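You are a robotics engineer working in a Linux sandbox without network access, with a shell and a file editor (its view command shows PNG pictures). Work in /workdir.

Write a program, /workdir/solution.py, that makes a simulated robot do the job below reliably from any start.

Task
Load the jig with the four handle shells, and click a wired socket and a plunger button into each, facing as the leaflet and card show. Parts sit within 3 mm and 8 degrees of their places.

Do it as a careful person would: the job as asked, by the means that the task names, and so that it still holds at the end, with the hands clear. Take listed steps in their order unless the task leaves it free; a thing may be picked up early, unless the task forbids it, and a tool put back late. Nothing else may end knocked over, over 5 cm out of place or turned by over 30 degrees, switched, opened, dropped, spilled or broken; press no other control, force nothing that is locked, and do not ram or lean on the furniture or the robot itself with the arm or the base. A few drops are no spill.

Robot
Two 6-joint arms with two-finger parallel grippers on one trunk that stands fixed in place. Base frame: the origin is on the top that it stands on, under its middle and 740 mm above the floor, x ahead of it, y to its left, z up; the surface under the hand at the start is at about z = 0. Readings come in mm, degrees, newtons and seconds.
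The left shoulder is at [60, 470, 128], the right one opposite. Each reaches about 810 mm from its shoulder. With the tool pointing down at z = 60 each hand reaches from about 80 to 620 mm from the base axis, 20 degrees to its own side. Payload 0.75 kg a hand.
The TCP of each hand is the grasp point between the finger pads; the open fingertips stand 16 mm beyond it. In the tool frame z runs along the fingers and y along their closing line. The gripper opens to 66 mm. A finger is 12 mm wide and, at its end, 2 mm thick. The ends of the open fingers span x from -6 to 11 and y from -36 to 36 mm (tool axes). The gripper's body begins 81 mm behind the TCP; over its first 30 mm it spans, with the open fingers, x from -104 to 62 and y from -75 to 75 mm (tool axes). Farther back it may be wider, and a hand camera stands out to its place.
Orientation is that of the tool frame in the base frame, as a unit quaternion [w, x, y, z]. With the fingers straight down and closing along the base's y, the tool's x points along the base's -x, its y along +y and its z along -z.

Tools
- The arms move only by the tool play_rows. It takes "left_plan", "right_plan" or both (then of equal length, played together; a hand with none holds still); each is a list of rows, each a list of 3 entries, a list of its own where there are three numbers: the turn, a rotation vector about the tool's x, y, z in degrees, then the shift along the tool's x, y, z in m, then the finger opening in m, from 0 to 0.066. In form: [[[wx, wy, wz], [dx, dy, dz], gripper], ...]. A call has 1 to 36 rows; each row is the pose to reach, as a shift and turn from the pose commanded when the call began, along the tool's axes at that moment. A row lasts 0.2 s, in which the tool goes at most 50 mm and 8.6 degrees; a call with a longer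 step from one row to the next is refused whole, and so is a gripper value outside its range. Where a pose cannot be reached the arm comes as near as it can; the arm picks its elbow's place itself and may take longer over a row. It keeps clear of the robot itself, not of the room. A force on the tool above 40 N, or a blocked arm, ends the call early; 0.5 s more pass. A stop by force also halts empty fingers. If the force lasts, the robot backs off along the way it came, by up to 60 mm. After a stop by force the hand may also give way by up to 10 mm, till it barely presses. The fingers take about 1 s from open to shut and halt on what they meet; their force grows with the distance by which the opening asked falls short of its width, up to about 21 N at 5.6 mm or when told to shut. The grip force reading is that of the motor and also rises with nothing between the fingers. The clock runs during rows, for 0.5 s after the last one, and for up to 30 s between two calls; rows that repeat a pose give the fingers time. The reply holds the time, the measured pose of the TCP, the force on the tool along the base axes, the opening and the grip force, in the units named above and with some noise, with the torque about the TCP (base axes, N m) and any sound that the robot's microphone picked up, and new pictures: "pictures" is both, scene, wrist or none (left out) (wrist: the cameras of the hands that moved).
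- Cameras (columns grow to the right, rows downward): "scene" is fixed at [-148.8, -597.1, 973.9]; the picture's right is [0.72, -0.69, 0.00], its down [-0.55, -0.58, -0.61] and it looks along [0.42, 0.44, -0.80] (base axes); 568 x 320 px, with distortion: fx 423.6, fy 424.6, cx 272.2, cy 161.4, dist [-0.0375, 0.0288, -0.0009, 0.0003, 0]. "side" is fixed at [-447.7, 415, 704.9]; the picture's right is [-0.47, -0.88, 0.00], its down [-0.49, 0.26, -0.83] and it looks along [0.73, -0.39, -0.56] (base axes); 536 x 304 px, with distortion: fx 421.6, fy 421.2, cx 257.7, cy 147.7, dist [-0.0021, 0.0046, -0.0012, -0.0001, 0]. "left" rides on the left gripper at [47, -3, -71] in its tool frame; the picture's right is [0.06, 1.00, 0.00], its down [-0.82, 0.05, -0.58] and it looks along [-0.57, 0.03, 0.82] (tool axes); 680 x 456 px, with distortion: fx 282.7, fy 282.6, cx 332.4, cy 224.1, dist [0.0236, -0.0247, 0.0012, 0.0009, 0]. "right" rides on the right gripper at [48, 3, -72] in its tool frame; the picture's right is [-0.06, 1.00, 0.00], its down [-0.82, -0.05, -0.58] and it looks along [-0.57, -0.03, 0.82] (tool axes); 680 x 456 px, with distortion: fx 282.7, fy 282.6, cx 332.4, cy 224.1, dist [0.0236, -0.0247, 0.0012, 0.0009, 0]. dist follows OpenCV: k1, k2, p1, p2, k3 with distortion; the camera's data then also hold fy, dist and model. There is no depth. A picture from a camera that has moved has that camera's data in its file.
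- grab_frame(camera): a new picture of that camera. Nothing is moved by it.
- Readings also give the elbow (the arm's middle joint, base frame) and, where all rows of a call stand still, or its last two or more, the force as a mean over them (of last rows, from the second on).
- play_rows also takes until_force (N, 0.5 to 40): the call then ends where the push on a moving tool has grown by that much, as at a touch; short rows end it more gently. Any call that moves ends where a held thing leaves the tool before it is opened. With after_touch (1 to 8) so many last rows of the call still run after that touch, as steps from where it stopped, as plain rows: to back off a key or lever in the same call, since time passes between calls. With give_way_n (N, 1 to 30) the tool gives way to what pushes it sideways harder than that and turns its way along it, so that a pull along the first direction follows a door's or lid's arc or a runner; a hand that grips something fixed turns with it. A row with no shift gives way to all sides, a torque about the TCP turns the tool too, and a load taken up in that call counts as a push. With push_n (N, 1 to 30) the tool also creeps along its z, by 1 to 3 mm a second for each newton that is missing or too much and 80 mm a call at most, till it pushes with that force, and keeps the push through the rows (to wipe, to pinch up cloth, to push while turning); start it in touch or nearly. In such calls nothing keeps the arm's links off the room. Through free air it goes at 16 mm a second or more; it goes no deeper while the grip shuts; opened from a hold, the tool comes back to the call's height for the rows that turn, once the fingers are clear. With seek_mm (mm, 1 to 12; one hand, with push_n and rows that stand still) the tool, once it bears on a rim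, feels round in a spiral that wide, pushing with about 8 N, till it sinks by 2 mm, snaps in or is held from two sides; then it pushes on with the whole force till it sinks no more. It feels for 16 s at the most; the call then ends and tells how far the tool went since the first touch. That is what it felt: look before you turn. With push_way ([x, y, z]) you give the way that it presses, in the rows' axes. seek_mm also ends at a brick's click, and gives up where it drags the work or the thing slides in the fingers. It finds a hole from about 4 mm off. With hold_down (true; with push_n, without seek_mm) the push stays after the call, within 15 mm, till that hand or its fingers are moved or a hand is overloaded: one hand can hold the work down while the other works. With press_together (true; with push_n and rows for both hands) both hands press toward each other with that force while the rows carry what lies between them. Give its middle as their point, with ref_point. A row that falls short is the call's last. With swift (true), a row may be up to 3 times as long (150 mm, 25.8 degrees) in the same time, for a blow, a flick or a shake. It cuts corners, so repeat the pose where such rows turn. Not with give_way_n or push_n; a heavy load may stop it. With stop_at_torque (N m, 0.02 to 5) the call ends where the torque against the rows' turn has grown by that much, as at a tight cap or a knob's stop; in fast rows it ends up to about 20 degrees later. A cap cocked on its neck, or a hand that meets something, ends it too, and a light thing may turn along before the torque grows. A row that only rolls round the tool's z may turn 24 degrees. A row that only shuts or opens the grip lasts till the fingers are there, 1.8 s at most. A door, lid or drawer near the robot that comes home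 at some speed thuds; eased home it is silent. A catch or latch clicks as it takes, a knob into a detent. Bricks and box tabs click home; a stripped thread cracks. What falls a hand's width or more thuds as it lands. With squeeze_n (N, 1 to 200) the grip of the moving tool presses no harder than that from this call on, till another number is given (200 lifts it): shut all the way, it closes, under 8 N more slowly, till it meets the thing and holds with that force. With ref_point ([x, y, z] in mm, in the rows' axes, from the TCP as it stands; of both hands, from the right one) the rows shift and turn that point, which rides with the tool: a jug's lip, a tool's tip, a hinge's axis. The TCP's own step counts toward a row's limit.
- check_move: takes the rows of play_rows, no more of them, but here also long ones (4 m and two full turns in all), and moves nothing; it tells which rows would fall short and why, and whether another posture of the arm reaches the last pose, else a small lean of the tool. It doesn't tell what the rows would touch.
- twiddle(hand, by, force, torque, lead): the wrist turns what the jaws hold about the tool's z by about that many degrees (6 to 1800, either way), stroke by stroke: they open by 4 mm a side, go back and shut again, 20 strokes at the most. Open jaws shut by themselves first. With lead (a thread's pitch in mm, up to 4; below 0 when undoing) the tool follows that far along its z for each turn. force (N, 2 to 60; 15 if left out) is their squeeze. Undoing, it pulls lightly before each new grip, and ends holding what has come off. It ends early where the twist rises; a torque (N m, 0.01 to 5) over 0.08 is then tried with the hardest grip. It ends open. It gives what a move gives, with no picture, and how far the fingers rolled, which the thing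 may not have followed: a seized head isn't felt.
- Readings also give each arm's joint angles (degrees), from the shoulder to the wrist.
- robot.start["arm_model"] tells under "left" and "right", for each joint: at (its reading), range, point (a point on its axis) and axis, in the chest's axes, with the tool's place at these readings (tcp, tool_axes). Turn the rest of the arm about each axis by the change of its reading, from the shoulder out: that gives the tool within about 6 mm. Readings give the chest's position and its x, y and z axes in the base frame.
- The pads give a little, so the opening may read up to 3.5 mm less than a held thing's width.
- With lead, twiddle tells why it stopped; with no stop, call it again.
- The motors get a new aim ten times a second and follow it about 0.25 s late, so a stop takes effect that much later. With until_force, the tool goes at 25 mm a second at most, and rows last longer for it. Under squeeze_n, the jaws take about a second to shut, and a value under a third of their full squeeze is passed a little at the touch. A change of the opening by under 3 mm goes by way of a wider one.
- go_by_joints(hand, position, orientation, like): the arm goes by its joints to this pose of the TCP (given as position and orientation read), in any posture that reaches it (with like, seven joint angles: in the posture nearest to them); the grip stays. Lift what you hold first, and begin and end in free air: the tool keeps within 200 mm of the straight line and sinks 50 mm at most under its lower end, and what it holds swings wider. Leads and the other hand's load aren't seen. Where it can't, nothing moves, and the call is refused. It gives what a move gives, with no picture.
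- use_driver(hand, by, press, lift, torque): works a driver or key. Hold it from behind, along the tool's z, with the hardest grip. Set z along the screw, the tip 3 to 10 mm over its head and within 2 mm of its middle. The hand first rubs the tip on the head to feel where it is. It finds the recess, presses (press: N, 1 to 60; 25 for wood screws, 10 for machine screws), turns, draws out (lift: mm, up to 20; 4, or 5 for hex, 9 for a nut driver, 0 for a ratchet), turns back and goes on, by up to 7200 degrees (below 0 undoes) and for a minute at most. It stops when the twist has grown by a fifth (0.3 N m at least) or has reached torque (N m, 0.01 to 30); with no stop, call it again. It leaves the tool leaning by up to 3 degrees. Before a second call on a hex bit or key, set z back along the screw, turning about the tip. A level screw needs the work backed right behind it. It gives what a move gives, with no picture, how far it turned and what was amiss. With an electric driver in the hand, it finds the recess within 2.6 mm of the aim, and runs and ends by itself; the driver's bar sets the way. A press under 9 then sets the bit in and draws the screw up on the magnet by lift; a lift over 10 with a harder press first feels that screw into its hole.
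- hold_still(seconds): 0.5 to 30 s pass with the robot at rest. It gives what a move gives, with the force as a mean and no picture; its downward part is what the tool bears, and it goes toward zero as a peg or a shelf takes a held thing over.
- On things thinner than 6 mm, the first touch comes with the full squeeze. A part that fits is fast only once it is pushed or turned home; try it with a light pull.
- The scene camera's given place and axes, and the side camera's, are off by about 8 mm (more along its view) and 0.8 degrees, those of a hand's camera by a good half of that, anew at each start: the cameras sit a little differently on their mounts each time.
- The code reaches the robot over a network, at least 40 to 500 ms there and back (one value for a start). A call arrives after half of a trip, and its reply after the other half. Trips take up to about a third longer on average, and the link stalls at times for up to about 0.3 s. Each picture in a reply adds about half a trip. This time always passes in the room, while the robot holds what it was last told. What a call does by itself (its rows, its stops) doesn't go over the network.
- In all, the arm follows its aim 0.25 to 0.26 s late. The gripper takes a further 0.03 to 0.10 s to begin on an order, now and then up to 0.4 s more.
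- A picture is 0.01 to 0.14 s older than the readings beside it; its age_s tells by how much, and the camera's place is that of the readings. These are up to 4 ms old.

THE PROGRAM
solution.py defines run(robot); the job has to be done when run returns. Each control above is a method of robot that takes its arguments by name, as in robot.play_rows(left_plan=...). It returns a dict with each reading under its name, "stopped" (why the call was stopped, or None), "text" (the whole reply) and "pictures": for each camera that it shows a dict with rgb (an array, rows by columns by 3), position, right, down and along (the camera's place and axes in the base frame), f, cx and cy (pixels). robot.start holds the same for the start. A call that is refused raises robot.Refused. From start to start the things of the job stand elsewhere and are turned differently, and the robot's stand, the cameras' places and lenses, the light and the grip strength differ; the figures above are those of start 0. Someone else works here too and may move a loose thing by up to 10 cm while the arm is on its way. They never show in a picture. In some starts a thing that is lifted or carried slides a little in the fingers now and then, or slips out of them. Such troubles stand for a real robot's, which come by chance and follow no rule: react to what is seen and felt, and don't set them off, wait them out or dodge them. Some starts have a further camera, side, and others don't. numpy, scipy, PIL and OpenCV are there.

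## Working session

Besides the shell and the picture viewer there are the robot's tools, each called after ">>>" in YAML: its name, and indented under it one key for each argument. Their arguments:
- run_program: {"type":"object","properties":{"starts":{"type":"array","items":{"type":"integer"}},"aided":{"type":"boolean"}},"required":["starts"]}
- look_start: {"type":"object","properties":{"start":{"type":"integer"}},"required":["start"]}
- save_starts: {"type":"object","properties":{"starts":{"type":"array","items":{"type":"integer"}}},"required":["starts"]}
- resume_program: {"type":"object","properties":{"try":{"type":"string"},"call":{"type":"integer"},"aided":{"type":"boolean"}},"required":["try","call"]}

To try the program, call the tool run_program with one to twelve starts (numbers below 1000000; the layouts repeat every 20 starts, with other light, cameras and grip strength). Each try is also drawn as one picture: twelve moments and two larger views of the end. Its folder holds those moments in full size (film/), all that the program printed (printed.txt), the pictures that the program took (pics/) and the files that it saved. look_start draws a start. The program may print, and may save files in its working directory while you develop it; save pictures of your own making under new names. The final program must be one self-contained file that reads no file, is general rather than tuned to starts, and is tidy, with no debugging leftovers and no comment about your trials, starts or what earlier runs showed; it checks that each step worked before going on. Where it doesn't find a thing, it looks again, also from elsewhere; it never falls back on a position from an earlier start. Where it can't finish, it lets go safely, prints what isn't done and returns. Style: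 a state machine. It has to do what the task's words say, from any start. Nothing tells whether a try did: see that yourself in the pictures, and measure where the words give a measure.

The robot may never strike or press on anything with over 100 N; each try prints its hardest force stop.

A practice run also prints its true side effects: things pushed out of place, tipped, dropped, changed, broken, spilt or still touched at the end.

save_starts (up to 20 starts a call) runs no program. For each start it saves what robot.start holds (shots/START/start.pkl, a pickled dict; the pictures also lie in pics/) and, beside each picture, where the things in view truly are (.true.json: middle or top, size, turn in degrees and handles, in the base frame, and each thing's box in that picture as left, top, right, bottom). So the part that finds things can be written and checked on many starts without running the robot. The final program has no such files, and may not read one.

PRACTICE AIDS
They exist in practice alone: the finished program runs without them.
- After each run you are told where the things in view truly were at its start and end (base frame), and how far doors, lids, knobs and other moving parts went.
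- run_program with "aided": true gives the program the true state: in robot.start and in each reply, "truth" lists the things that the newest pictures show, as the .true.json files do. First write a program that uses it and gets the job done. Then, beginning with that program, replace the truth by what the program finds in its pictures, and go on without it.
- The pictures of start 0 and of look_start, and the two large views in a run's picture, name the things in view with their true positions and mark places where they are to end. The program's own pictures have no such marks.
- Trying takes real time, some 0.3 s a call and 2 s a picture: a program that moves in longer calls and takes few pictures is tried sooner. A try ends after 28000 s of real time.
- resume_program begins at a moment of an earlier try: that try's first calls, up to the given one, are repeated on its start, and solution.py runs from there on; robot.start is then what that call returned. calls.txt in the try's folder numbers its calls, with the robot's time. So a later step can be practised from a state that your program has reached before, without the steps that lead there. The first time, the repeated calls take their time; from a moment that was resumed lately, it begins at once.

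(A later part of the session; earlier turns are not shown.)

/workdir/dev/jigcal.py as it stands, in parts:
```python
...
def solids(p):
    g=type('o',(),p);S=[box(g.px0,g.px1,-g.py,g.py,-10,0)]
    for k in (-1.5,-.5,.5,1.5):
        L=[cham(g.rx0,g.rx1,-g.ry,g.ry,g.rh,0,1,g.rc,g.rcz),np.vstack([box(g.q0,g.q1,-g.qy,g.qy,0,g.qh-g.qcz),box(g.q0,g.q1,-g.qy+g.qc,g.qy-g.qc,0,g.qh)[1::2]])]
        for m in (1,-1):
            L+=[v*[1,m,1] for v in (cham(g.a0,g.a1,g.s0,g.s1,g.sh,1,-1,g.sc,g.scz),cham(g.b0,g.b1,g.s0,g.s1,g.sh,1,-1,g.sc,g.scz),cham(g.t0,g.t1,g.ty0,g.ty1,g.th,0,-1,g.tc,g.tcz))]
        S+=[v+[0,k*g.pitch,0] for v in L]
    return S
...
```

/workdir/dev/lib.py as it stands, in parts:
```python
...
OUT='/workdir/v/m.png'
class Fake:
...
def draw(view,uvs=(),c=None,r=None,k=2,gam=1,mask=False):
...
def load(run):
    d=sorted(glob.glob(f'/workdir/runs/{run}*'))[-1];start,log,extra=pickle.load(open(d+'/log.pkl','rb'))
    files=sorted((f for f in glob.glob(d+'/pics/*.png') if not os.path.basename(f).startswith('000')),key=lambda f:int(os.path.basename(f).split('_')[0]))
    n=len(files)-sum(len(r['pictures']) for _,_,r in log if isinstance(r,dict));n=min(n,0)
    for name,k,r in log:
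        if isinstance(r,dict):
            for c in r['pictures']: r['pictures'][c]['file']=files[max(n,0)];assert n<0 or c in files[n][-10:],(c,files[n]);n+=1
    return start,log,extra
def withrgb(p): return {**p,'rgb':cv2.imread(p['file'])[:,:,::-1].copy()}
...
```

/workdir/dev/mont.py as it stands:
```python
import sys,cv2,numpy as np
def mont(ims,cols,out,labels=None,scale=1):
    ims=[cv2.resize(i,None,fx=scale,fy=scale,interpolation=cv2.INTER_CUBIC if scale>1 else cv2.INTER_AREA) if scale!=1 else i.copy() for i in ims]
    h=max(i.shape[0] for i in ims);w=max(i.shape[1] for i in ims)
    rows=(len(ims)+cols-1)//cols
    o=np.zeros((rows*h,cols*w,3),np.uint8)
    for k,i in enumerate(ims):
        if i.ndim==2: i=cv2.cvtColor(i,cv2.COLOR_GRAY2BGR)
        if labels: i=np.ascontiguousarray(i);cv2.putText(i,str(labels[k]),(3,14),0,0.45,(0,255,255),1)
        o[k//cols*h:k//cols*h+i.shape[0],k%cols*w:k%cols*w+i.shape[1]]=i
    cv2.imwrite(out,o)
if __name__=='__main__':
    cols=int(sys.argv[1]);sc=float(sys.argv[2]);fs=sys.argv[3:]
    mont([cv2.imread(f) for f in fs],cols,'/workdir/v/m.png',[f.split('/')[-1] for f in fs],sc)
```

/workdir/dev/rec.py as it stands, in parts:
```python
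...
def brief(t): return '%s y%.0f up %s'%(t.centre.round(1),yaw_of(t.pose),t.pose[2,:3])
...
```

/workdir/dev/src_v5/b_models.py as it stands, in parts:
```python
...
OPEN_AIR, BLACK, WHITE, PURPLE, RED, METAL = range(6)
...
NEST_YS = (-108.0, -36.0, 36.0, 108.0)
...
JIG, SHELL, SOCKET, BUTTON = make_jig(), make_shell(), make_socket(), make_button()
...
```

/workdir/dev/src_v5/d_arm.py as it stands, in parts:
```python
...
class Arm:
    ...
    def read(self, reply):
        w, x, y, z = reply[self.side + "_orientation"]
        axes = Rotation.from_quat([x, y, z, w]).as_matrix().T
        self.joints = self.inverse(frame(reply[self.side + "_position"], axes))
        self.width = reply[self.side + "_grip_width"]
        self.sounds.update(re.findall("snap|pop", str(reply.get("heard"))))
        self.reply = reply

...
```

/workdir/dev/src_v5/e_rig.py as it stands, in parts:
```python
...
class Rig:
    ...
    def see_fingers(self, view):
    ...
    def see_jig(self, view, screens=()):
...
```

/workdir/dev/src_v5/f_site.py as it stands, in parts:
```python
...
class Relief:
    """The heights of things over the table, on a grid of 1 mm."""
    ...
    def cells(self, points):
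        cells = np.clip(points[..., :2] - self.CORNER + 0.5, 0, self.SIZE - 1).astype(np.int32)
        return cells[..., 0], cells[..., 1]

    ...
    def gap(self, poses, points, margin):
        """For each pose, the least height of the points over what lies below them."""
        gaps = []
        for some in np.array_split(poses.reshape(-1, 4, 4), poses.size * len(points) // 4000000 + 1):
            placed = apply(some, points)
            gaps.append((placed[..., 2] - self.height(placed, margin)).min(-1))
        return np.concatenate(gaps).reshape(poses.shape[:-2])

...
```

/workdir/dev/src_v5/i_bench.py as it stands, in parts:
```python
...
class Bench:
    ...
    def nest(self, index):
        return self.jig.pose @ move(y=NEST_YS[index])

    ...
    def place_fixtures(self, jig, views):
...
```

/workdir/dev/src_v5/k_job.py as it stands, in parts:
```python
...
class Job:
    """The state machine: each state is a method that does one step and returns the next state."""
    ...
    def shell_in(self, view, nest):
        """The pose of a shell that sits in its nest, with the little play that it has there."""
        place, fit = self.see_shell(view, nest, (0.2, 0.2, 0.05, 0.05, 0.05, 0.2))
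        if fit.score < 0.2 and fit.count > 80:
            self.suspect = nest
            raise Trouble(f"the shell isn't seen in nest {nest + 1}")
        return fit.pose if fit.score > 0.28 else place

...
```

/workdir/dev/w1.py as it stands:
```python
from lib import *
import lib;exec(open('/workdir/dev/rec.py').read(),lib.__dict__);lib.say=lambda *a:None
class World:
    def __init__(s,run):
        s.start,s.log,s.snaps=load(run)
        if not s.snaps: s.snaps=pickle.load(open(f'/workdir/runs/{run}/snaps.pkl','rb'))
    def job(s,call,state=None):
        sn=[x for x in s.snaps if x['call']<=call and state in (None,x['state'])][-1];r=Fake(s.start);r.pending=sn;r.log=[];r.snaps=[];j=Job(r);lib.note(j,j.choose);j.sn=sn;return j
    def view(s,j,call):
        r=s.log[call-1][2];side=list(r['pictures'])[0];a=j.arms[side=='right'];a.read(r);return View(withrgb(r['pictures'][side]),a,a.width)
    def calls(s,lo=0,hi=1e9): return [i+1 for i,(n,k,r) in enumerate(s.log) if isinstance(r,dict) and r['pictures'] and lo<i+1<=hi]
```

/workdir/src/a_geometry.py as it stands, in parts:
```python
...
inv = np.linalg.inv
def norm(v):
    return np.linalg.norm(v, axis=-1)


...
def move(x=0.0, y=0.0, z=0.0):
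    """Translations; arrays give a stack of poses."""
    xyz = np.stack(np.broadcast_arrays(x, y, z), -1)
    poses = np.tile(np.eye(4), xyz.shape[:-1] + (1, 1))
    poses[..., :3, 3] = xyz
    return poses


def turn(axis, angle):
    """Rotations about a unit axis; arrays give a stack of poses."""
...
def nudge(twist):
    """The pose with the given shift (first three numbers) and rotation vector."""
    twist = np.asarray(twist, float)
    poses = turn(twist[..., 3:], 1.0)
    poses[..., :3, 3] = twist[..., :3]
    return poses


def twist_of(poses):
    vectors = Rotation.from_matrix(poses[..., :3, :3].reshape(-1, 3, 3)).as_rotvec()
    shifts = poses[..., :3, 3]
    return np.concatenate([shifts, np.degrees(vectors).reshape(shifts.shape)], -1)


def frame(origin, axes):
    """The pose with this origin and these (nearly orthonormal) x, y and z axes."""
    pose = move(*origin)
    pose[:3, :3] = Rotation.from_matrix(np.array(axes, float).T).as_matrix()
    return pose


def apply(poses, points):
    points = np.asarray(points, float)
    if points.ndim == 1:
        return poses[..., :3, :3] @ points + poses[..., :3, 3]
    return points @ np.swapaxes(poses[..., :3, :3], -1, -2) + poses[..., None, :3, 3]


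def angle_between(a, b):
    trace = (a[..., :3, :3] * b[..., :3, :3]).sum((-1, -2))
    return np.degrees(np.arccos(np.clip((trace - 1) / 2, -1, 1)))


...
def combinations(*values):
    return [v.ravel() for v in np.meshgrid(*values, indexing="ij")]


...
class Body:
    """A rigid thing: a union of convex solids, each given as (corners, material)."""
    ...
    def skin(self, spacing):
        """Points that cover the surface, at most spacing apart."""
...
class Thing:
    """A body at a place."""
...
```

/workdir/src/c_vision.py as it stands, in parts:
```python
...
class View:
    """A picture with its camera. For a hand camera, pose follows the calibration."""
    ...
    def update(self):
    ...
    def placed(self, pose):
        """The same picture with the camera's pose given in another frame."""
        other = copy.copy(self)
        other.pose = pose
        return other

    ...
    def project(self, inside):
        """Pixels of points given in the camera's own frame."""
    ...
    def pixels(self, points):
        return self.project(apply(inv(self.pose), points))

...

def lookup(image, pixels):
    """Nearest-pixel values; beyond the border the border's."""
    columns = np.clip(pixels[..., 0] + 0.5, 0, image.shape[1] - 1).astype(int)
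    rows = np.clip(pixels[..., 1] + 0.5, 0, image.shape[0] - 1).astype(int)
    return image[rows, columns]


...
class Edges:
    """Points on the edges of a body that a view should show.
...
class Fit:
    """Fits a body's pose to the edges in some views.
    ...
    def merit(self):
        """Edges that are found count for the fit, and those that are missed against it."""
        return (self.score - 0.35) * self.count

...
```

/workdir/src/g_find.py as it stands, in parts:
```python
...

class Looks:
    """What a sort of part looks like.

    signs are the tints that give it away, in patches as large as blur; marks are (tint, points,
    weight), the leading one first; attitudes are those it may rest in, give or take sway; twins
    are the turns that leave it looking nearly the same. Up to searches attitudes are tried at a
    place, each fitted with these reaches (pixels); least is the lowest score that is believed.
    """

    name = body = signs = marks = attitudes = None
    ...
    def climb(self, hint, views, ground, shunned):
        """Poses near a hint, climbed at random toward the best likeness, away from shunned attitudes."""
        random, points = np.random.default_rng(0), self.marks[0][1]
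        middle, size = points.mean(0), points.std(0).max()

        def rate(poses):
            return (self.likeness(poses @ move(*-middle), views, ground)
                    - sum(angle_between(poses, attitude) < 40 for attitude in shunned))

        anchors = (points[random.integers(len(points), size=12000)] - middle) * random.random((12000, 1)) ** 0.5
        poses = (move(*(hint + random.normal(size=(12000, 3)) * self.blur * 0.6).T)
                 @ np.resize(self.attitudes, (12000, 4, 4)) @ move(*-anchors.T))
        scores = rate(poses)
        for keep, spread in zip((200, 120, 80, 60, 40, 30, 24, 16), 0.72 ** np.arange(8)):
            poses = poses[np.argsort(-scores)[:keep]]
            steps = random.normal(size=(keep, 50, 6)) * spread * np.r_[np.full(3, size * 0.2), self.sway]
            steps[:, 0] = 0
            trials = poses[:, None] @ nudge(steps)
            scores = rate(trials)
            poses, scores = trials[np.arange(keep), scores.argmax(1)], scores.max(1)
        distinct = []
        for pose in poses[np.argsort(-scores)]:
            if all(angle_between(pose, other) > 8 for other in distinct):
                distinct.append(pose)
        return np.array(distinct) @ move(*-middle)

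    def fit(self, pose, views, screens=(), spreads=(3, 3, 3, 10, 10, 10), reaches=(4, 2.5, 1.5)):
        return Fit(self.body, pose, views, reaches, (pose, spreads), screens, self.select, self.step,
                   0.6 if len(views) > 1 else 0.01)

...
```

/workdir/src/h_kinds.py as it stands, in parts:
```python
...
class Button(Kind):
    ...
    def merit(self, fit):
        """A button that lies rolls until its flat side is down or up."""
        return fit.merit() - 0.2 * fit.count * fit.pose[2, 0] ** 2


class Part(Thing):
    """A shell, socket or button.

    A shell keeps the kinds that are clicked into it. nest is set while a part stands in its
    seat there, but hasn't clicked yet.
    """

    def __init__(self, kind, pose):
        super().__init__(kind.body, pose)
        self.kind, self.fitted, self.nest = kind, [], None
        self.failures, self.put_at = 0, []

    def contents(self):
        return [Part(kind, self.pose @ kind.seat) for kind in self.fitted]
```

View /workdir/runs/038_start146/film.png

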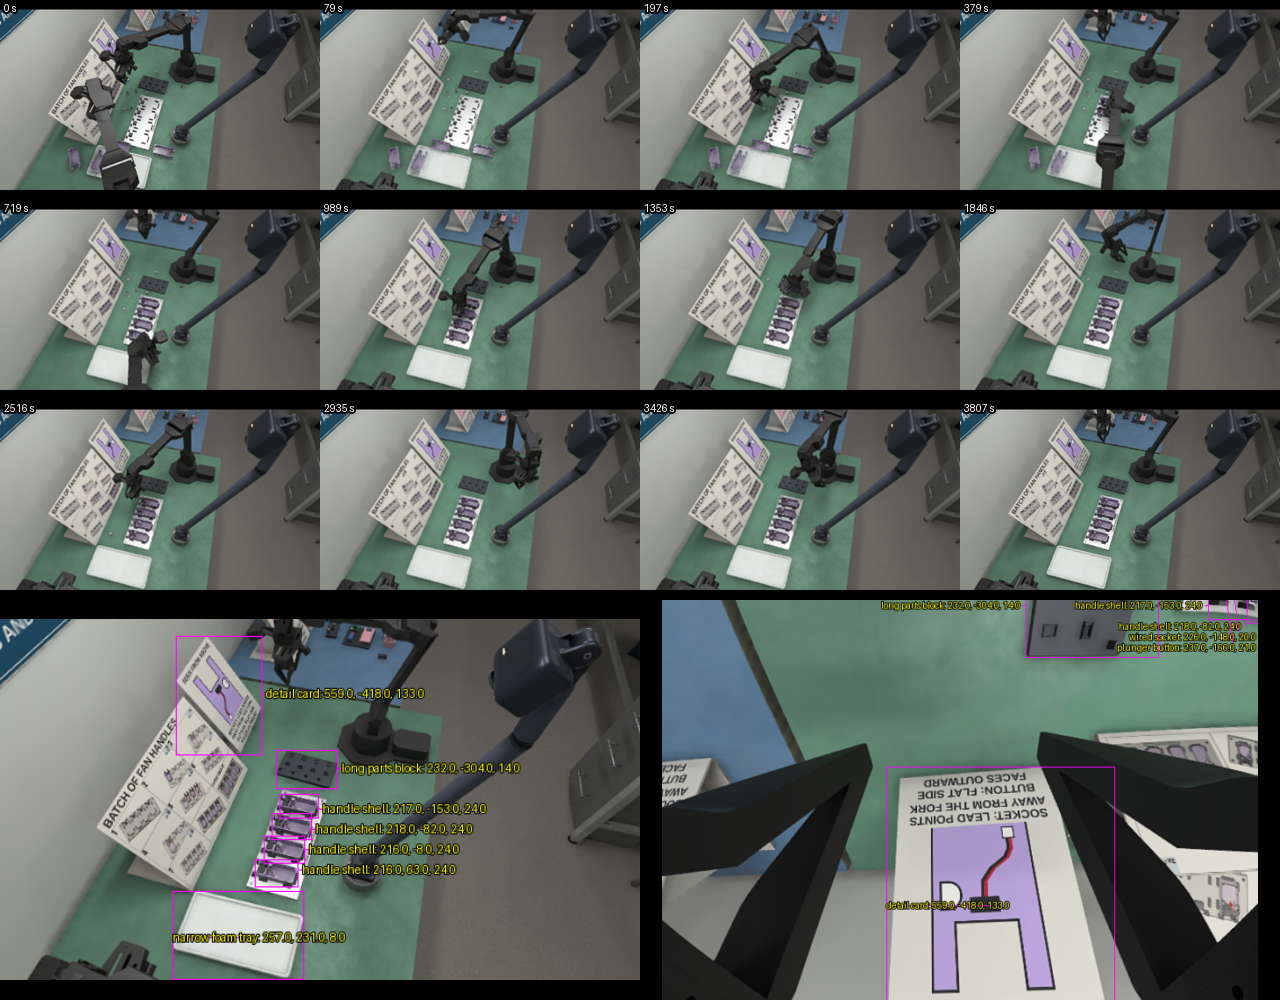

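```bash
cd /workdir && cat > dev/seq.py <<'E'
import sys,glob,os,cv2,numpy as np
from mont import mont
run,lo,hi=sys.argv[1],int(sys.argv[2]),int(sys.argv[3]);cols=int(sys.argv[4]) if len(sys.argv)>4 else 4
n=lambda f:int(os.path.basename(f).split('_')[0])
fs=sorted((f for f in glob.glob(f'/workdir/runs/{run}/pics/*.png') if lo<=n(f)<=hi),key=n)
ims=[(255*(cv2.imread(f)[60:300,190:490]/255.)**0.8).astype(np.uint8) for f in fs]
mont(ims,cols,'/workdir/v/m.png',[os.path.basename(f)[:-4] for f in fs],1.5)
E
cd dev && python seq.py 038_start146 873 963
```

```text
(no output)
```

View /workdir/v/m.png

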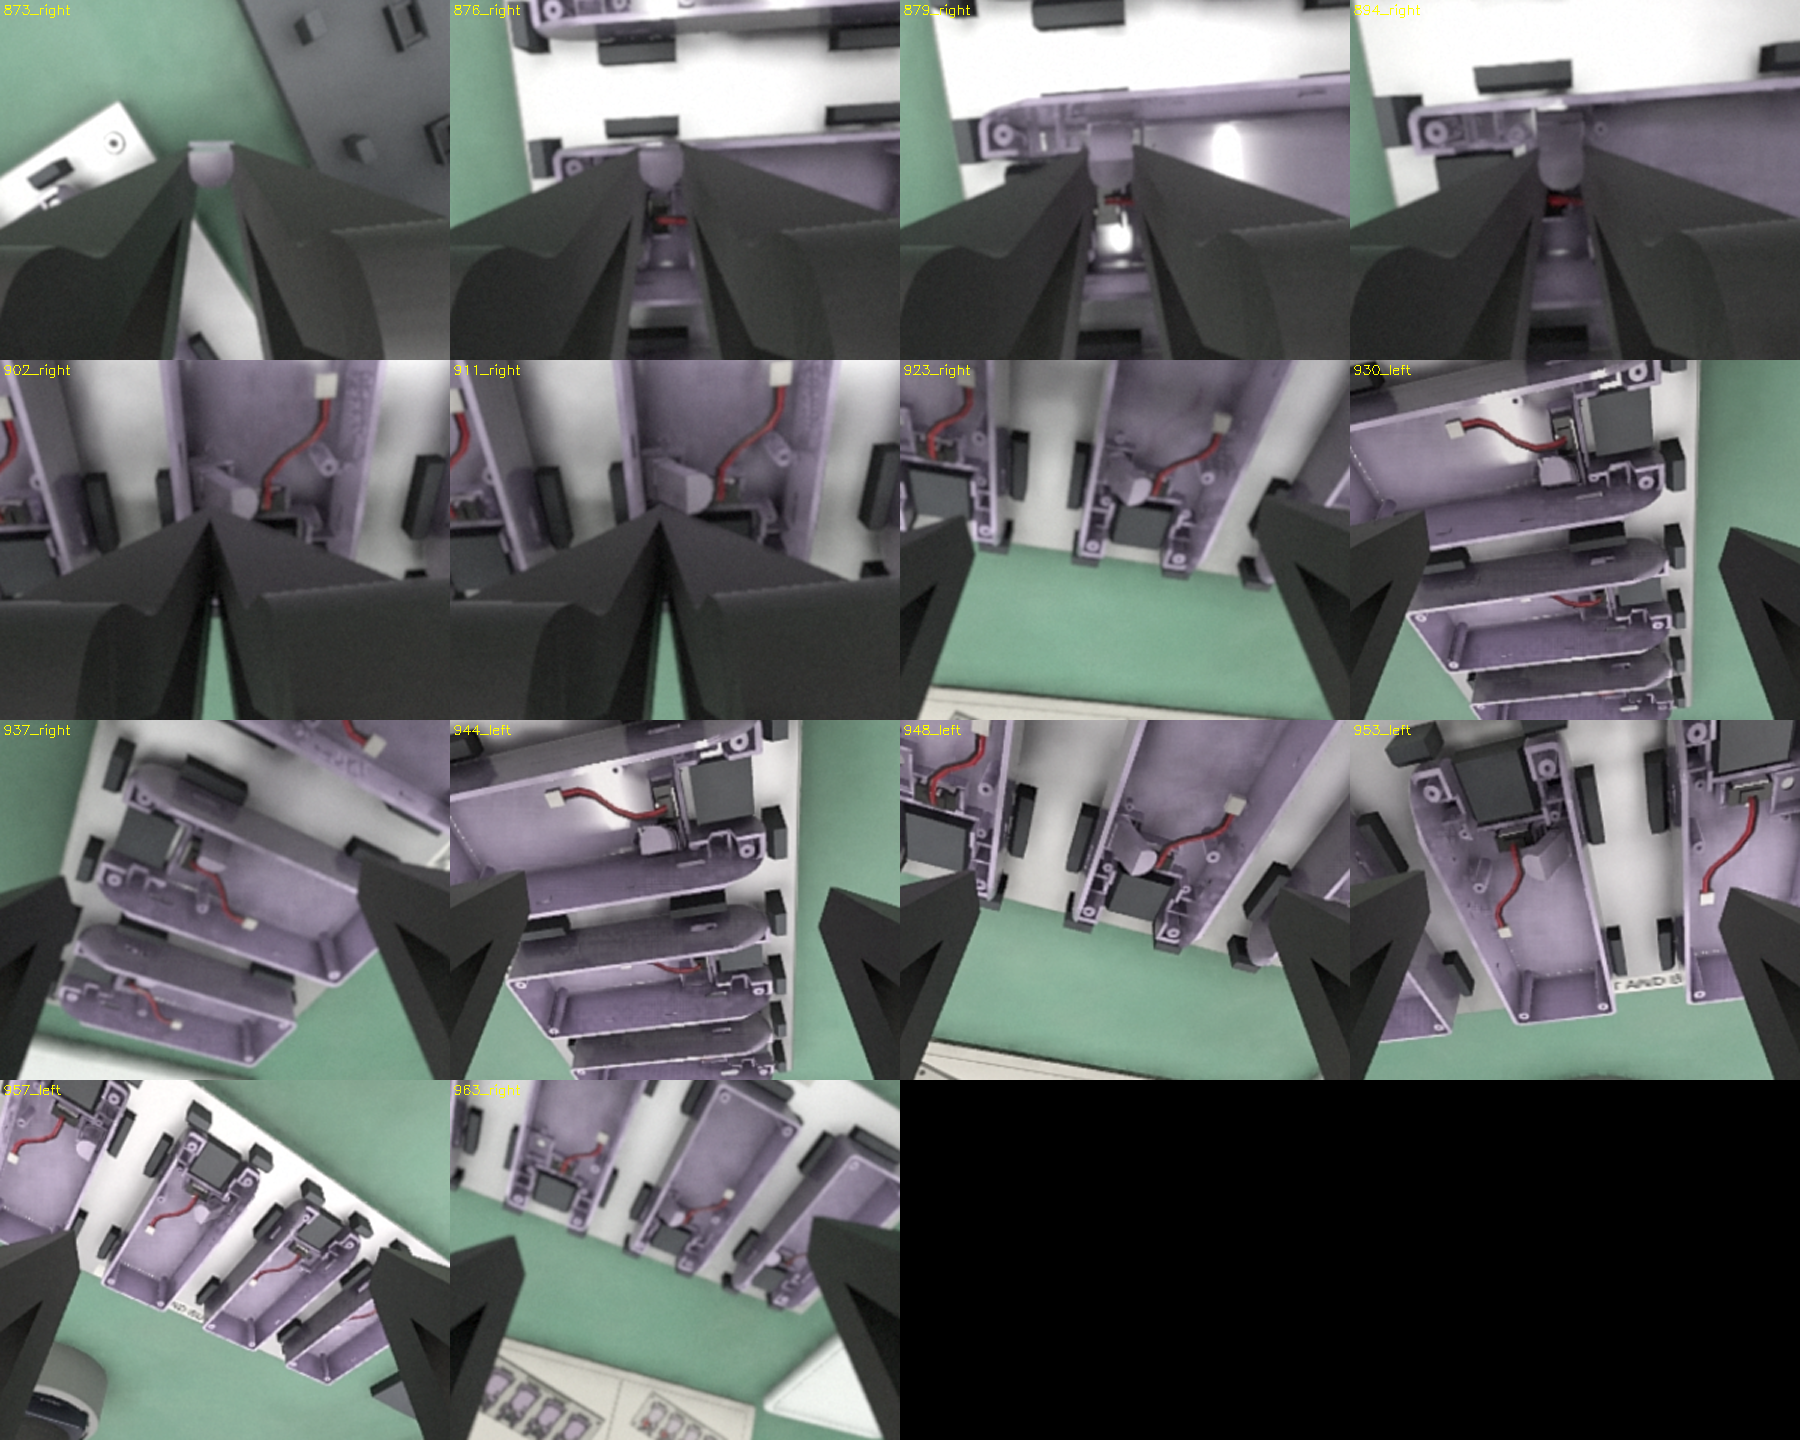

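>>> save_starts:
  starts: [146]

```text
shots/146: start.pkl, pics/000_scene.true.json, pics/000_right.true.json, pics/000_left.true.json, pics/000_side.true.json
```

```bash
cd /workdir && cat runs/038_start146/pics/923_right.json; echo; grep -n "" runs/038_start146/calls.txt | sed -n '850,895p' | cut -d: -f2 | tr '\n' ';'; ls runs/038_start146
```

```text
{"position": [168.0, -44.5, 150.6], "right": [-0.1796, 0.9836, -0.0187], "down": [0.6865, 0.1389, 0.7137], "along": [0.7046, 0.1153, -0.7002], "f": 282.7, "cx": 332.4, "cy": 224.1, "fy": 282.6, "dist": [0.0236, -0.0247, 0.0012, 0.0009, 0], "model": "radial", "age_s": 0.053}
850 1421.2 s play_rows;851 1422.4 s play_rows;852 1423.7 s play_rows;853 1424.9 s play_rows;854 1426.1 s play_rows;855 1427.2 s play_rows;856 1428.4 s play_rows;857 1429.6 s play_rows;858 1430.7 s play_rows;859 1434.3 s play_rows;860 1434.6 s check_move;861 1436.3 s play_rows;862 1437.5 s play_rows;863 1440.8 s play_rows;864 1441.1 s check_move;865 1444.9 s play_rows;866 1445.2 s check_move;867 1449.1 s play_rows;868 1450.5 s play_rows;869 1451.8 s play_rows;870 1452.4 s check_move;871 1456.3 s play_rows;872 1457.7 s play_rows;873 1458.0 s check_move;874 1461.7 s play_rows;875 1463.7 s play_rows;876 1464.9 s play_rows;877 1465.8 s check_move;878 1469.5 s play_rows;879 1471.5 s play_rows;880 1471.8 s check_move;881 1475.7 s play_rows;882 1477.1 s play_rows;883 1478.2 s play_rows;884 1478.7 s check_move;885 1482.5 s play_rows;886 1484.5 s play_rows;887 1485.6 s play_rows;888 1486.2 s check_move;889 1490.1 s play_rows;890 1494.0 s play_rows;891 1495.8 s play_rows;892 1496.9 s play_rows;893 1498.9 s check_move;894 1501.7 s play_rows;895 1502.8 s play_rows;calls.txt
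film
film.png
pics
printed.txt
solution.py
```

```bash
cd /workdir/dev && cat > off.py <<'E'
from w1 import *
import json
def pic(run,n):
    f=[f for f in glob.glob(f'/workdir/runs/{run}/pics/{n:03d}_*.png')][0]
    return f.split('_')[-1][:-4],withrgb({**json.load(open(f[:-4]+'.json')),'file':f})
def numbers(run): return sorted(int(os.path.basename(f).split('_')[0]) for f in glob.glob(f'/workdir/runs/{run}/pics/*.png') if not os.path.basename(f).startswith('000'))
def view(j,run,n,opening=66.):
    side,p=pic(run,n);return View(p,j.arms[side=='right'],opening)
def calibrated(run):
    """Job with calibration and fixtures from the first pictures of a run of the final build."""
    start=pickle.load(open(f'/workdir/shots/{run.split("start")[1]}/start.pkl','rb'));j=Job(Fake(start));cache=f'/workdir/dev/cal_{run}.pkl';b=j.bench;FX=[f for f,_ in b.FIXTURES]
    if not os.path.exists(cache):
        N=numbers(run)[:24];tours=[]
        for ns in (N[:9],N[9:18]):
            j.rig.see_fingers(view(j,run,ns[0],14.));V=[view(j,run,n) for n in ns[1:]];tours+=V
            for v in V[3:6]: j.rig.see_fingers(v)
        rest=tours
        for _ in range(3): rest=[v for v in rest if j.rig.see_jig(v) is None]
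        close=[view(j,run,n) for n in N[18:]]
        for v in close: j.rig.see_jig(v)
        for v in tours+close: v.update()
        b.place_fixtures(j.rig.jig,tours+close);print(j.rig.values)
        pickle.dump(([(a.errors,a.mount,a.base) for a in j.arms],j.rig.jig,[(FX.index(f),t.pose) for f,t in b.fixtures.items()]),open(cache,'wb'))
    A,jig,fix=pickle.load(open(cache,'rb'))
    for a,(e,m,ba) in zip(j.arms,A): a.errors,a.mount,a.base=e,m,ba
    j.rig.jig=jig;b.jig=Thing(JIG,jig);b.fixtures={FX[i]:Thing(FX[i],p) for i,p in fix};b.ground=Relief(b.feet+[b.jig]+list(b.fixtures.values()))
    return j
def fill(j,fitted):
    for k,f in enumerate(fitted):
        p=Part(j.kinds[0],j.bench.nest(k));p.fitted=j.kinds[1:1+f];j.bench.nests[k]=p
E
cat > t1.py <<'E'
from off import *
run='038_start146';j=calibrated(run);fill(j,[1,1,1,2]);b=j.bench;kind=j.kinds[2]
V=[view(j,run,n) for n in (923,930,937,944,948,953)];S=[j.shell_in(v,2) for v in V]
V=[v.placed(inv(s)@v.pose) for v,s in zip(V,S)]
for s in S: print(twist_of(inv(b.nest(2))@s))
scr=[Thing(SHELL,move()),Thing(SOCKET,j.kinds[1].seat)]
t=time.time();res=[]
for d,a,h in zip(*combinations(np.arange(0,360,45),(12,24,36),(1,4))):
    p=kind.seat@move(z=h)@turn(Z,d)@turn(X,a)@turn(Z,-d)
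    f=kind.fit(p,V[:3],scr,(2,2,2,10,10,10),(6,4,2.5,1.5));res.append((f.merit(),f))
res.sort(key=lambda r:-r[0]);print(time.time()-t)
for m,f in res[:8]: print('%.1f %.2f %d'%(m,f.score,f.count),twist_of(inv(kind.seat)@f.pose))
f=kind.fit(res[0][1].pose,V,scr);print(f.score,f.count,twist_of(inv(kind.seat)@f.pose))
mont([draw(v,[Edges(BUTTON,f.pose,v,scr,2).pixels],v.pixels(apply(f.pose,BUTTON.centre)),50,5,0.8) for v in V],3,OUT)
E
python t1.py
```

```text
[222.53 -43.52   0.23  -0.13   0.02  -0.06   1.47  -0.4    0.51  -2.72  -0.03   3.04  -0.13  -0.12   0.04   0.77  -1.27  -0.59   0.48   0.31   0.19  -0.85  -2.59  -0.22
   0.68   3.85   0.24  -0.14  -0.51   0.22  -0.77   1.27   0.07]
[-0.81 -0.67  0.15  0.02  0.01 -0.04]
[-0.37 -0.2  -0.26 -0.03 -0.1   0.01]
[-0.33 -0.66  0.02  0.12  0.   -0.21]
[-0.57 -0.36 -0.06 -0.02 -0.08  0.04]
[-0.15 -0.57  0.01  0.04 -0.08  0.01]
[-0.12 -0.56 -0.53 -0.02 -0.14 -0.02]
1.280102014541626
29.4 0.51 178 [ -0.38  -1.1    1.78 -29.66  -0.87  -2.03]
28.6 0.51 177 [ -0.29  -1.13   1.67 -29.75  -1.36  -2.5 ]
9.3 0.40 194 [ -0.06   0.85   4.68 -29.24  -0.15  -1.87]
-11.0 0.29 197 [ -0.18  -0.59   3.16 -36.29  -0.19   0.52]
-12.1 0.24 113 [-0.42 -0.16  4.24 34.13  0.35 -0.04]
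-14.1 0.21 101 [ -1.74  -0.21   0.42  11.84 -12.7    0.68]
-14.3 0.22 105 [-0.09  1.01  0.88 25.6  25.58 -2.29]
-15.5 0.20 101 [-0.78 -0.44  1.12 33.18  1.94 -0.8 ]
0.5263334333191872 385.98824331343087 [ -0.45  -1.34   1.79 -30.5   -0.39  -0.51]
```

View /workdir/v/m.png

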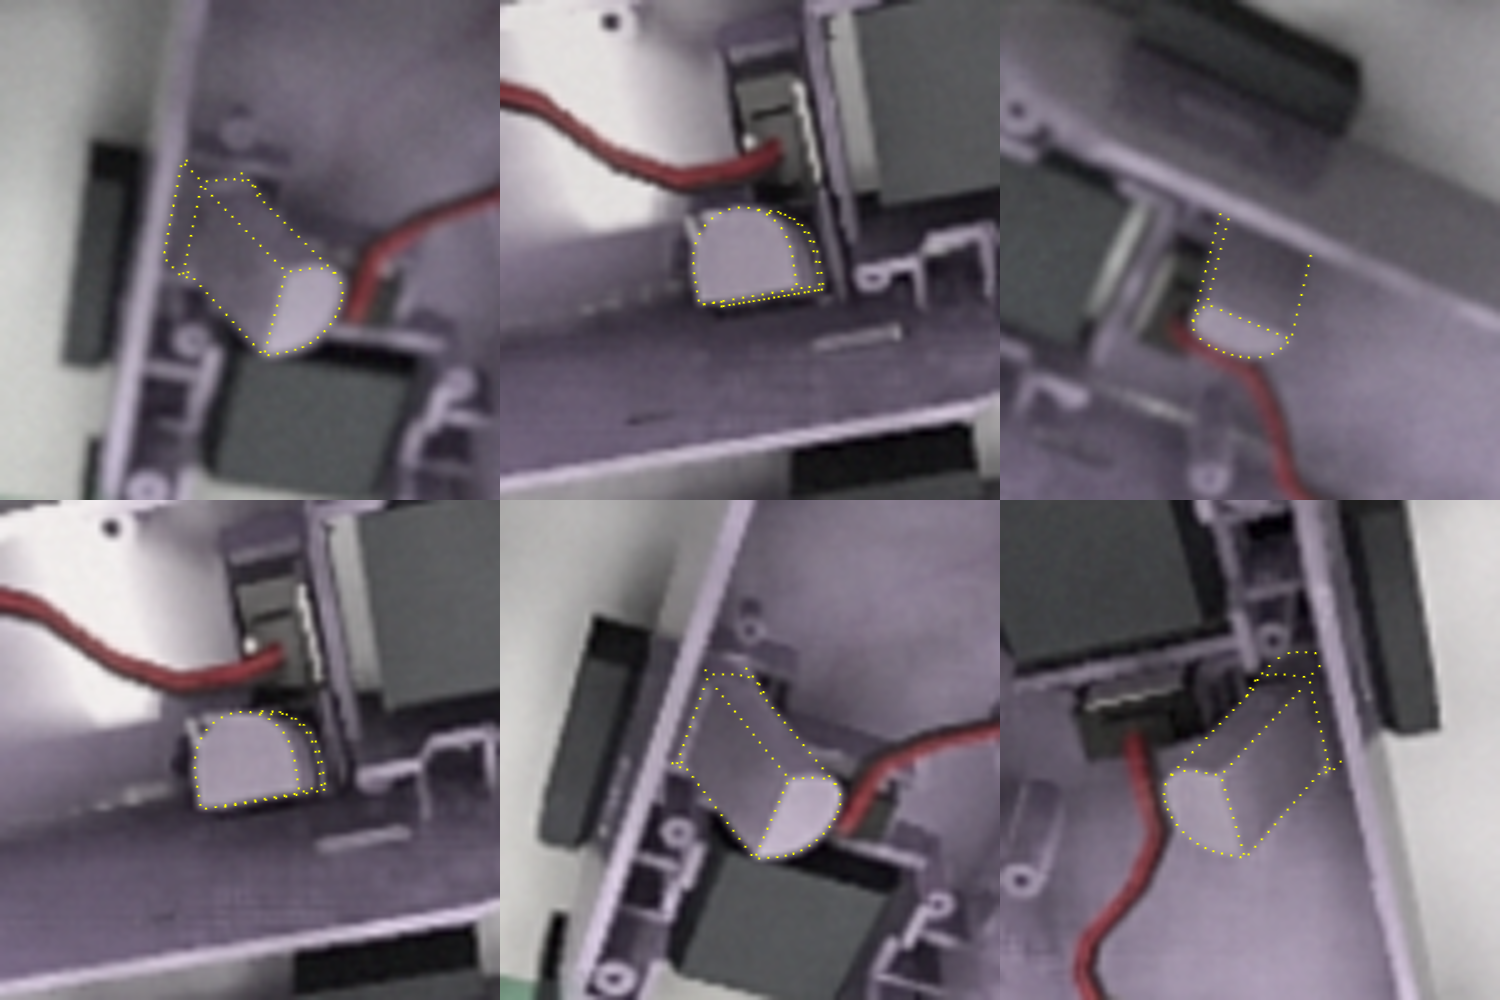

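```bash
cd /workdir && python - <<'E'
def sub(f,a,b):
    s=open(f).read(); assert s.count(a)==1,(f,a,s.count(a)); open(f,'w').write(s.replace(a,b))
f='src/g_find.py'
sub(f,'''        scores = rate(poses)
        for keep, spread in zip((200, 120, 80, 60, 40, 30, 24, 16), 0.72 ** np.arange(8)):
            poses = poses[np.argsort(-scores)[:keep]]
            steps = random.normal(size=(keep, 50, 6)) * spread * np.r_[np.full(3, size * 0.2), self.sway]
            steps[:, 0] = 0
            trials = poses[:, None] @ nudge(steps)
            scores = rate(trials)
            poses, scores = trials[np.arange(keep), scores.argmax(1)], scores.max(1)
        distinct = []
        for pose in poses[np.argsort(-scores)]:
            if all(angle_between(pose, other) > 8 for other in distinct):
                distinct.append(pose)
        return np.array(distinct) @ move(*-middle)
''','''        return evolve(poses, rate, np.r_[np.full(3, size * 0.2), self.sway], random) @ move(*-middle)
''')
sub(f,'''class Looks:
''','''def evolve(poses, rate, spreads, random, keeps=(200, 120, 80, 60, 40, 30, 24, 16)):
    """Improve the best-rated poses by ever smaller random steps. Returns the distinct ones, the best first."""
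    scores = rate(poses)
    for keep, spread in zip(keeps, 0.72 ** np.arange(len(keeps))):
        poses = poses[np.argsort(-scores)[:keep]]
        steps = random.normal(size=(keep, 50, 6)) * spread * spreads
        steps[:, 0] = 0
        trials = poses[:, None] @ nudge(steps)
        scores = rate(trials)
        poses, scores = trials[np.arange(keep), scores.argmax(1)], scores.max(1)
    distinct = []
    for pose in poses[np.argsort(-scores)]:
        if all(angle_between(pose, other) > 8 or norm(pose[:3, 3] - other[:3, 3]) > 30 for other in distinct):
            distinct.append(pose)
    return np.array(distinct)


class Tracery:
    """The edges in a view that the known things don't explain. Directions are squared complex numbers."""

    def __init__(self, view, known):
        self.view = view
        grey = cv2.GaussianBlur(view.image.mean(2), (0, 0), 0.7)
        slopes = (cv2.Sobel(grey, -1, 1, 0) + 1j * cv2.Sobel(grey, -1, 0, 1)) / 8
        explained, depth = np.zeros_like(view.free), np.full(grey.shape, 1e4, np.float32)
        for thing in known:
            edges = Edges(thing.body, thing.pose, view, [other for other in known if other is not thing], 1.5)
            explained[cells(grey, edges.pixels)] = 1
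            inside = apply(inv(view.pose) @ thing.pose, thing.body.skin(1.0))
            np.minimum.at(depth, cells(grey, view.project(inside)), inside[:, 2])
        ways = -slopes ** 2 / (np.abs(slopes) ** 2 + 2.5 ** 2) * (cv2.dilate(explained, np.ones((4, 4))) == 0)
        self.ways = ndimage.gaussian_filter(ways, 1.3)
        self.depth = cv2.morphologyEx(depth, cv2.MORPH_OPEN, np.ones((4, 4))) * view.free

    def support(self, body, poses):
        """For each pose of a convex body, how much of its edges is there, in pixels, less a toll on all."""
        counts = np.ceil(norm(body.ends[:, 1] - body.ends[:, 0]) / 4.5).astype(int)
        edge = np.repeat(np.arange(len(counts)), counts)
        pieces = np.array([piece for ends, count in zip(body.ends, counts)
                           for piece in itertools.pairwise(np.linspace(*ends, count + 1))])
        to_camera = inv(self.view.pose) @ poses
        eyes = -np.einsum("nij,ni->nj", to_camera[:, :3, :3], to_camera[:, :3, 3])
        facing = np.einsum("ekd,nd->nek", body.normals, eyes) > (body.normals * body.ends[:, :1]).sum(2)
        sharp = (body.normals[:, 0] * body.normals[:, 1]).sum(1) < 0.3
        owner, piece = np.nonzero(((facing[..., 0] != facing[..., 1]) | (facing[..., 0] & sharp))[:, edge])
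        inside = apply(to_camera[owner], pieces[piece])
        ends = self.view.project(inside)
        way, at = (ends[:, 1] - ends[:, 0]) @ [1, 1j], cells(self.depth, ends.mean(1))
        values = (self.ways[at] * way.conj() ** 2).real / (np.abs(way) + 1e-6) - 0.08 * np.abs(way)
        return np.bincount(owner, values * (inside[..., 2].mean(1) < self.depth[at] + 1), len(poses))


class Looks:
''')
sub('src/c_vision.py','''def lookup(image, pixels):
    """Nearest-pixel values; beyond the border the border's."""
    columns = np.clip(pixels[..., 0] + 0.5, 0, image.shape[1] - 1).astype(int)
    rows = np.clip(pixels[..., 1] + 0.5, 0, image.shape[0] - 1).astype(int)
    return image[rows, columns]
''','''def cells(image, pixels):
    """Indices of the nearest pixels; beyond the border the border's."""
    return (np.clip(pixels[..., 1] + 0.5, 0, image.shape[0] - 1).astype(int),
            np.clip(pixels[..., 0] + 0.5, 0, image.shape[1] - 1).astype(int))


def lookup(image, pixels):
    return image[cells(image, pixels)]
''')
sub('src/h_kinds.py','''        return fit.merit() - 0.2 * fit.count * fit.pose[2, 0] ** 2
''','''        return fit.merit() - 0.2 * fit.count * fit.pose[2, 0] ** 2

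    def among(self, known, views):
        """The best fit of a button in a shell, whose colour it shares. All is in the shell's frame."""
        random, ground = np.random.default_rng(0), Relief(known[:1])
        traceries = [Tracery(view, known) for view in views]
        stem = Body([(BUTTON.solids[1][0][np.r_[0:18:4, 1:18:4, 18:22]] - BUTTON.centre, PURPLE)])

        def rate(poses):
            flat = poses.reshape(-1, 4, 4)
            support = [sum(np.sqrt(np.maximum(tracery.support(stem, some) + 8, 0)) for tracery in traceries)
                       for some in np.array_split(flat, len(flat) // 4000 + 1)]
            sunk = np.maximum(-ground.gap(flat, stem.corners * 0.75, 0), 0)
            return (np.concatenate(support) - 0.2 * sunk).reshape(poses.shape[:-2])

        count = 60000
        tips = random.choice((0, 90, 90, -90, -90, 180), count)
        poses = (move(random.uniform(-46, 46, count), random.uniform(-16, 16, count))
                 @ turn(Z, random.uniform(0, 360, count)) @ turn(X, tips)
                 @ nudge(random.normal(size=(count, 6)) * [0, 0, 0, 30, 30, 30] * random.random((count, 1))))
        poses = move(z=-ground.gap(poses, stem.corners * 0.75, 0) + random.uniform(-2, 3, count)) @ poses
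        seeds = evolve(poses, rate, np.array([1.6, 1.6, 1.6, 11, 11, 20]), random, (700, 300, 150, 80, 40, 30, 30))
        fits = [self.fit(seed @ move(*-BUTTON.centre), views, known) for seed in seeds[:8]]
        for _ in range(2):
            best = max(fits, key=Fit.merit)
            fits += [self.fit(best.pose @ twin, views, known) for twin in self.twins]
        return max(fits, key=Fit.merit)
''')
E
cd dev && cat > t2.py <<'E'
from off import *
run='038_start146';j=calibrated(run);fill(j,[1,1,1,2]);b=j.bench;kind=j.kinds[2];ims=[]
for nest,ns in [(2,(923,930,937)),(2,(944,948,953)),(2,(957,963,968)),(1,(957,963,968))]:
    V=[view(j,run,n) for n in ns];V=[v.placed(inv(j.shell_in(v,nest))@v.pose) for v in V]
    scr=[Thing(SHELL,move()),Thing(SOCKET,j.kinds[1].seat)]
    t=time.time();f=kind.among(scr,V)
    print('%.1fs %.2f %d'%(time.time()-t,f.score,f.count),lib.brief(Thing(BUTTON,f.pose)))
    ims+=[draw(v,[Edges(BUTTON,f.pose,v,scr,2).pixels],v.pixels(SHELL.centre),130,2,0.8) for v in V]
    if len(ims)==3:
        for v in V:
            T=Tracery(v,scr);v.rgb=np.repeat((np.abs(T.ways)*300).clip(0,255).astype(np.uint8)[...,None],3,2);ims.append(draw(v,[],v.pixels(SHELL.centre),130,2))
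mont(ims[:12],3,OUT,None,0.8)
E
python t2.py
```

```text
4.0s 0.29 136 [46.1 -1.2  4.6] y76 up [1.   0.02 0.06]
3.9s 0.28 154 [46.5 -1.1  4.7] y129 up [ 1.   -0.03  0.04]
4.2s 0.39 97 [49.5  0.7  3.3] y5 up [-0.82 -0.56  0.07]
3.5s 0.43 66 [48.8 -2.8  3.8] y-1 up [-0.87 -0.48 -0.01]
```

View /workdir/v/m.png

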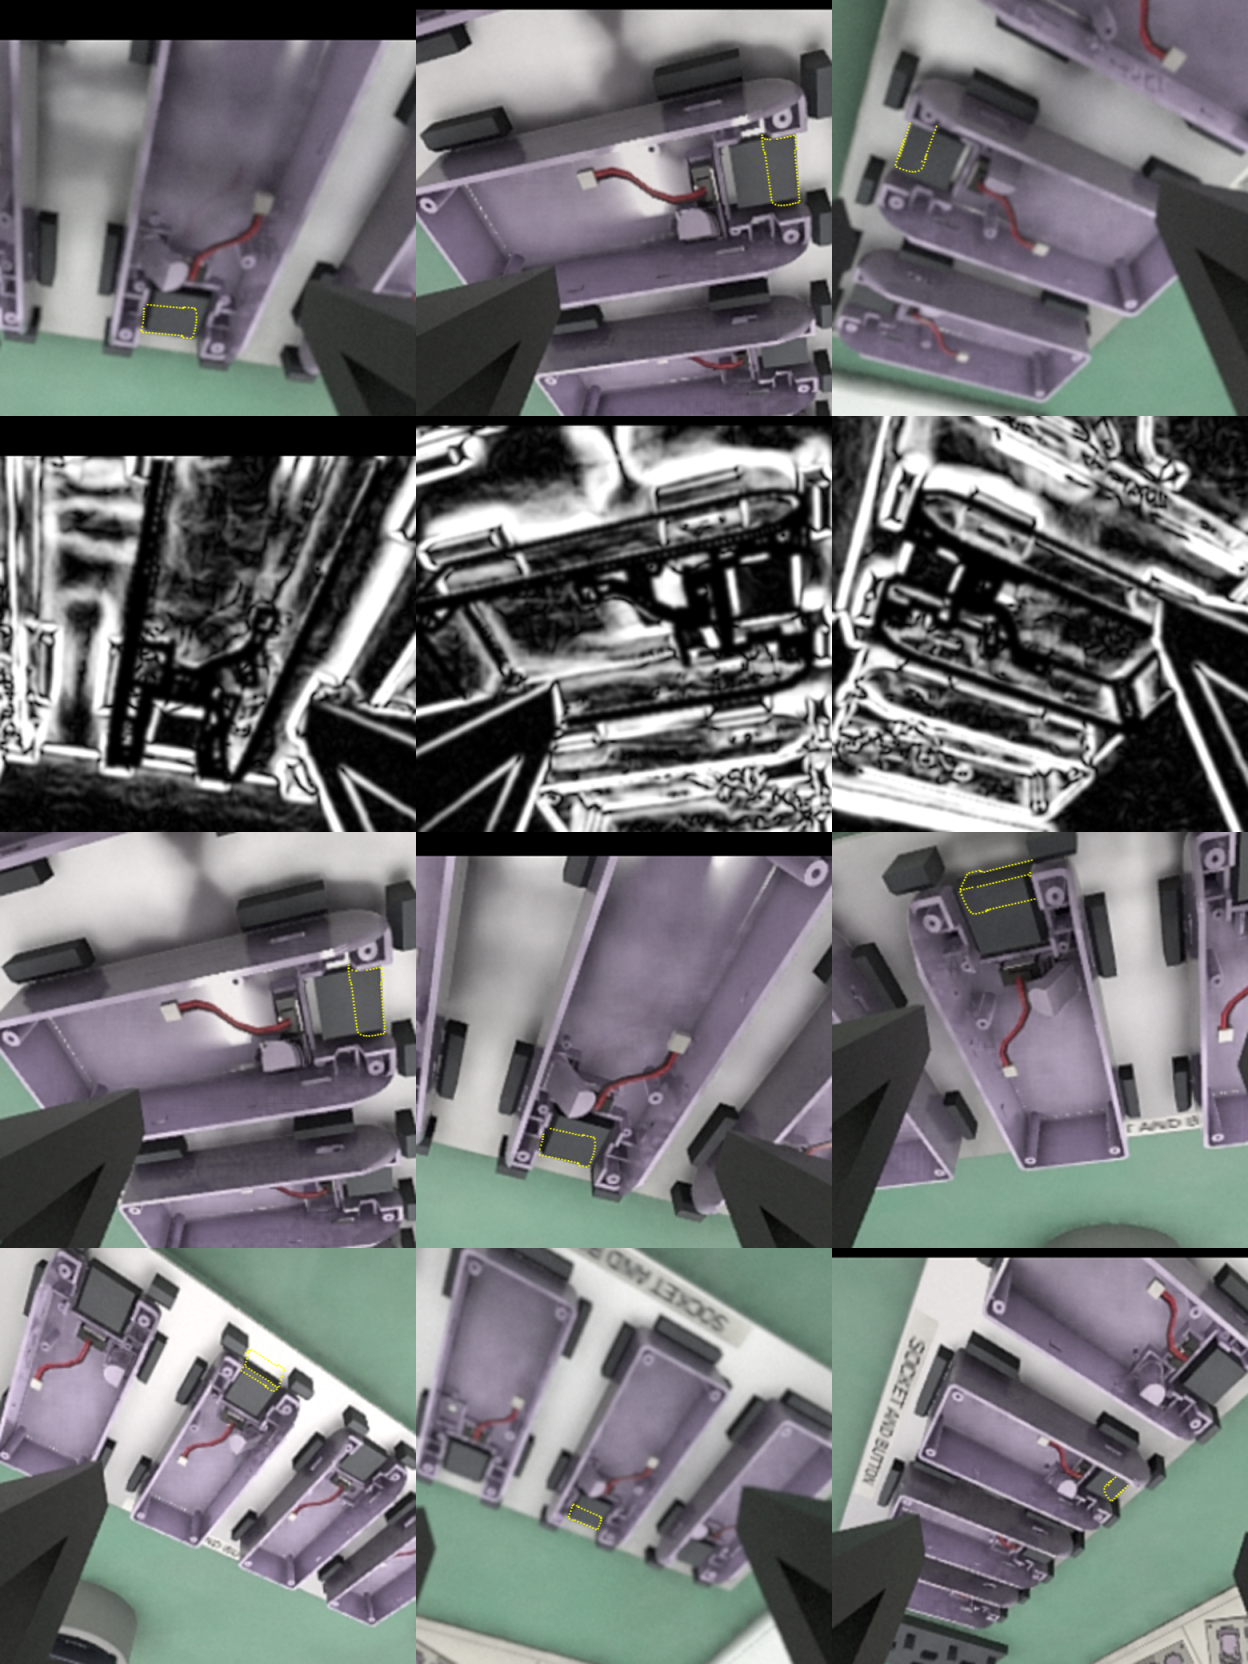

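```bash
cd /workdir && python - <<'E'
def sub(f,a,b):
    s=open(f).read(); assert s.count(a)==1,(f,a,s.count(a)); open(f,'w').write(s.replace(a,b))
f='src/g_find.py'
s=open(f).read();a=s.index('        self.view = view\n        grey');b=s.index('    def support(')
s=s[:a]+'''        self.view = view
        grey = view.image.mean(2)
        slopes = (cv2.Sobel(grey, -1, 1, 0) + 1j * cv2.Sobel(grey, -1, 0, 1)) / 8
        steep = np.abs(slopes)
        crisp = np.maximum(steep - cv2.GaussianBlur(steep, (0, 0), 2), 0)
        ways = -(slopes / (steep + 1e-6)) ** 2 * crisp ** 2 / (crisp ** 2 + 1.2 ** 2)
        depth = np.full(grey.shape, 1e4, np.float32)
        for thing in known:
            edges = Edges(thing.body, thing.pose, view, [other for other in known if other is not thing], 1.0)
            for offset in np.arange(-2, 2.1, 0.5):
                at = cells(grey, edges.pixels + offset * edges.normals)
                ways[at] *= np.abs(np.angle(-ways[at] / (edges.normals @ [1, 1j]) ** 2)) > 0.6
            inside = apply(inv(view.pose) @ thing.pose, thing.body.skin(1.0))
            np.minimum.at(depth, cells(grey, view.project(inside)), inside[:, 2])
        self.ways = ndimage.gaussian_filter(ways, 1.3) * 1.5
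        self.depth = cv2.morphologyEx(depth, cv2.MORPH_OPEN, np.ones((4, 4))) * view.free

'''+s[b:]
open(f,'w').write(s)
sub('src/h_kinds.py','Relief(known[:1])','Relief(known[:2])')
sub('dev/t2.py','scr=[Thing(SHELL,move()),','scr=[Thing(SHELL,move()),Thing(JIG,move(y=-NEST_YS[nest])),')
E
cd dev; python t2.py
```

```text
4.8s 0.51 177 [ 19.5 -10.   11.8] y-2 up [ 0.03 -0.5   0.87]
4.0s 0.55 204 [ 19.4 -10.   11.9] y0 up [ 0.01 -0.51  0.86]
3.8s 0.60 106 [ 19.2 -10.4  11.5] y0 up [-0.01 -0.52  0.86]
3.7s 0.48 106 [41.  -4.8 25.9] y-125 up [ 0.62 -0.6  -0.5 ]
```

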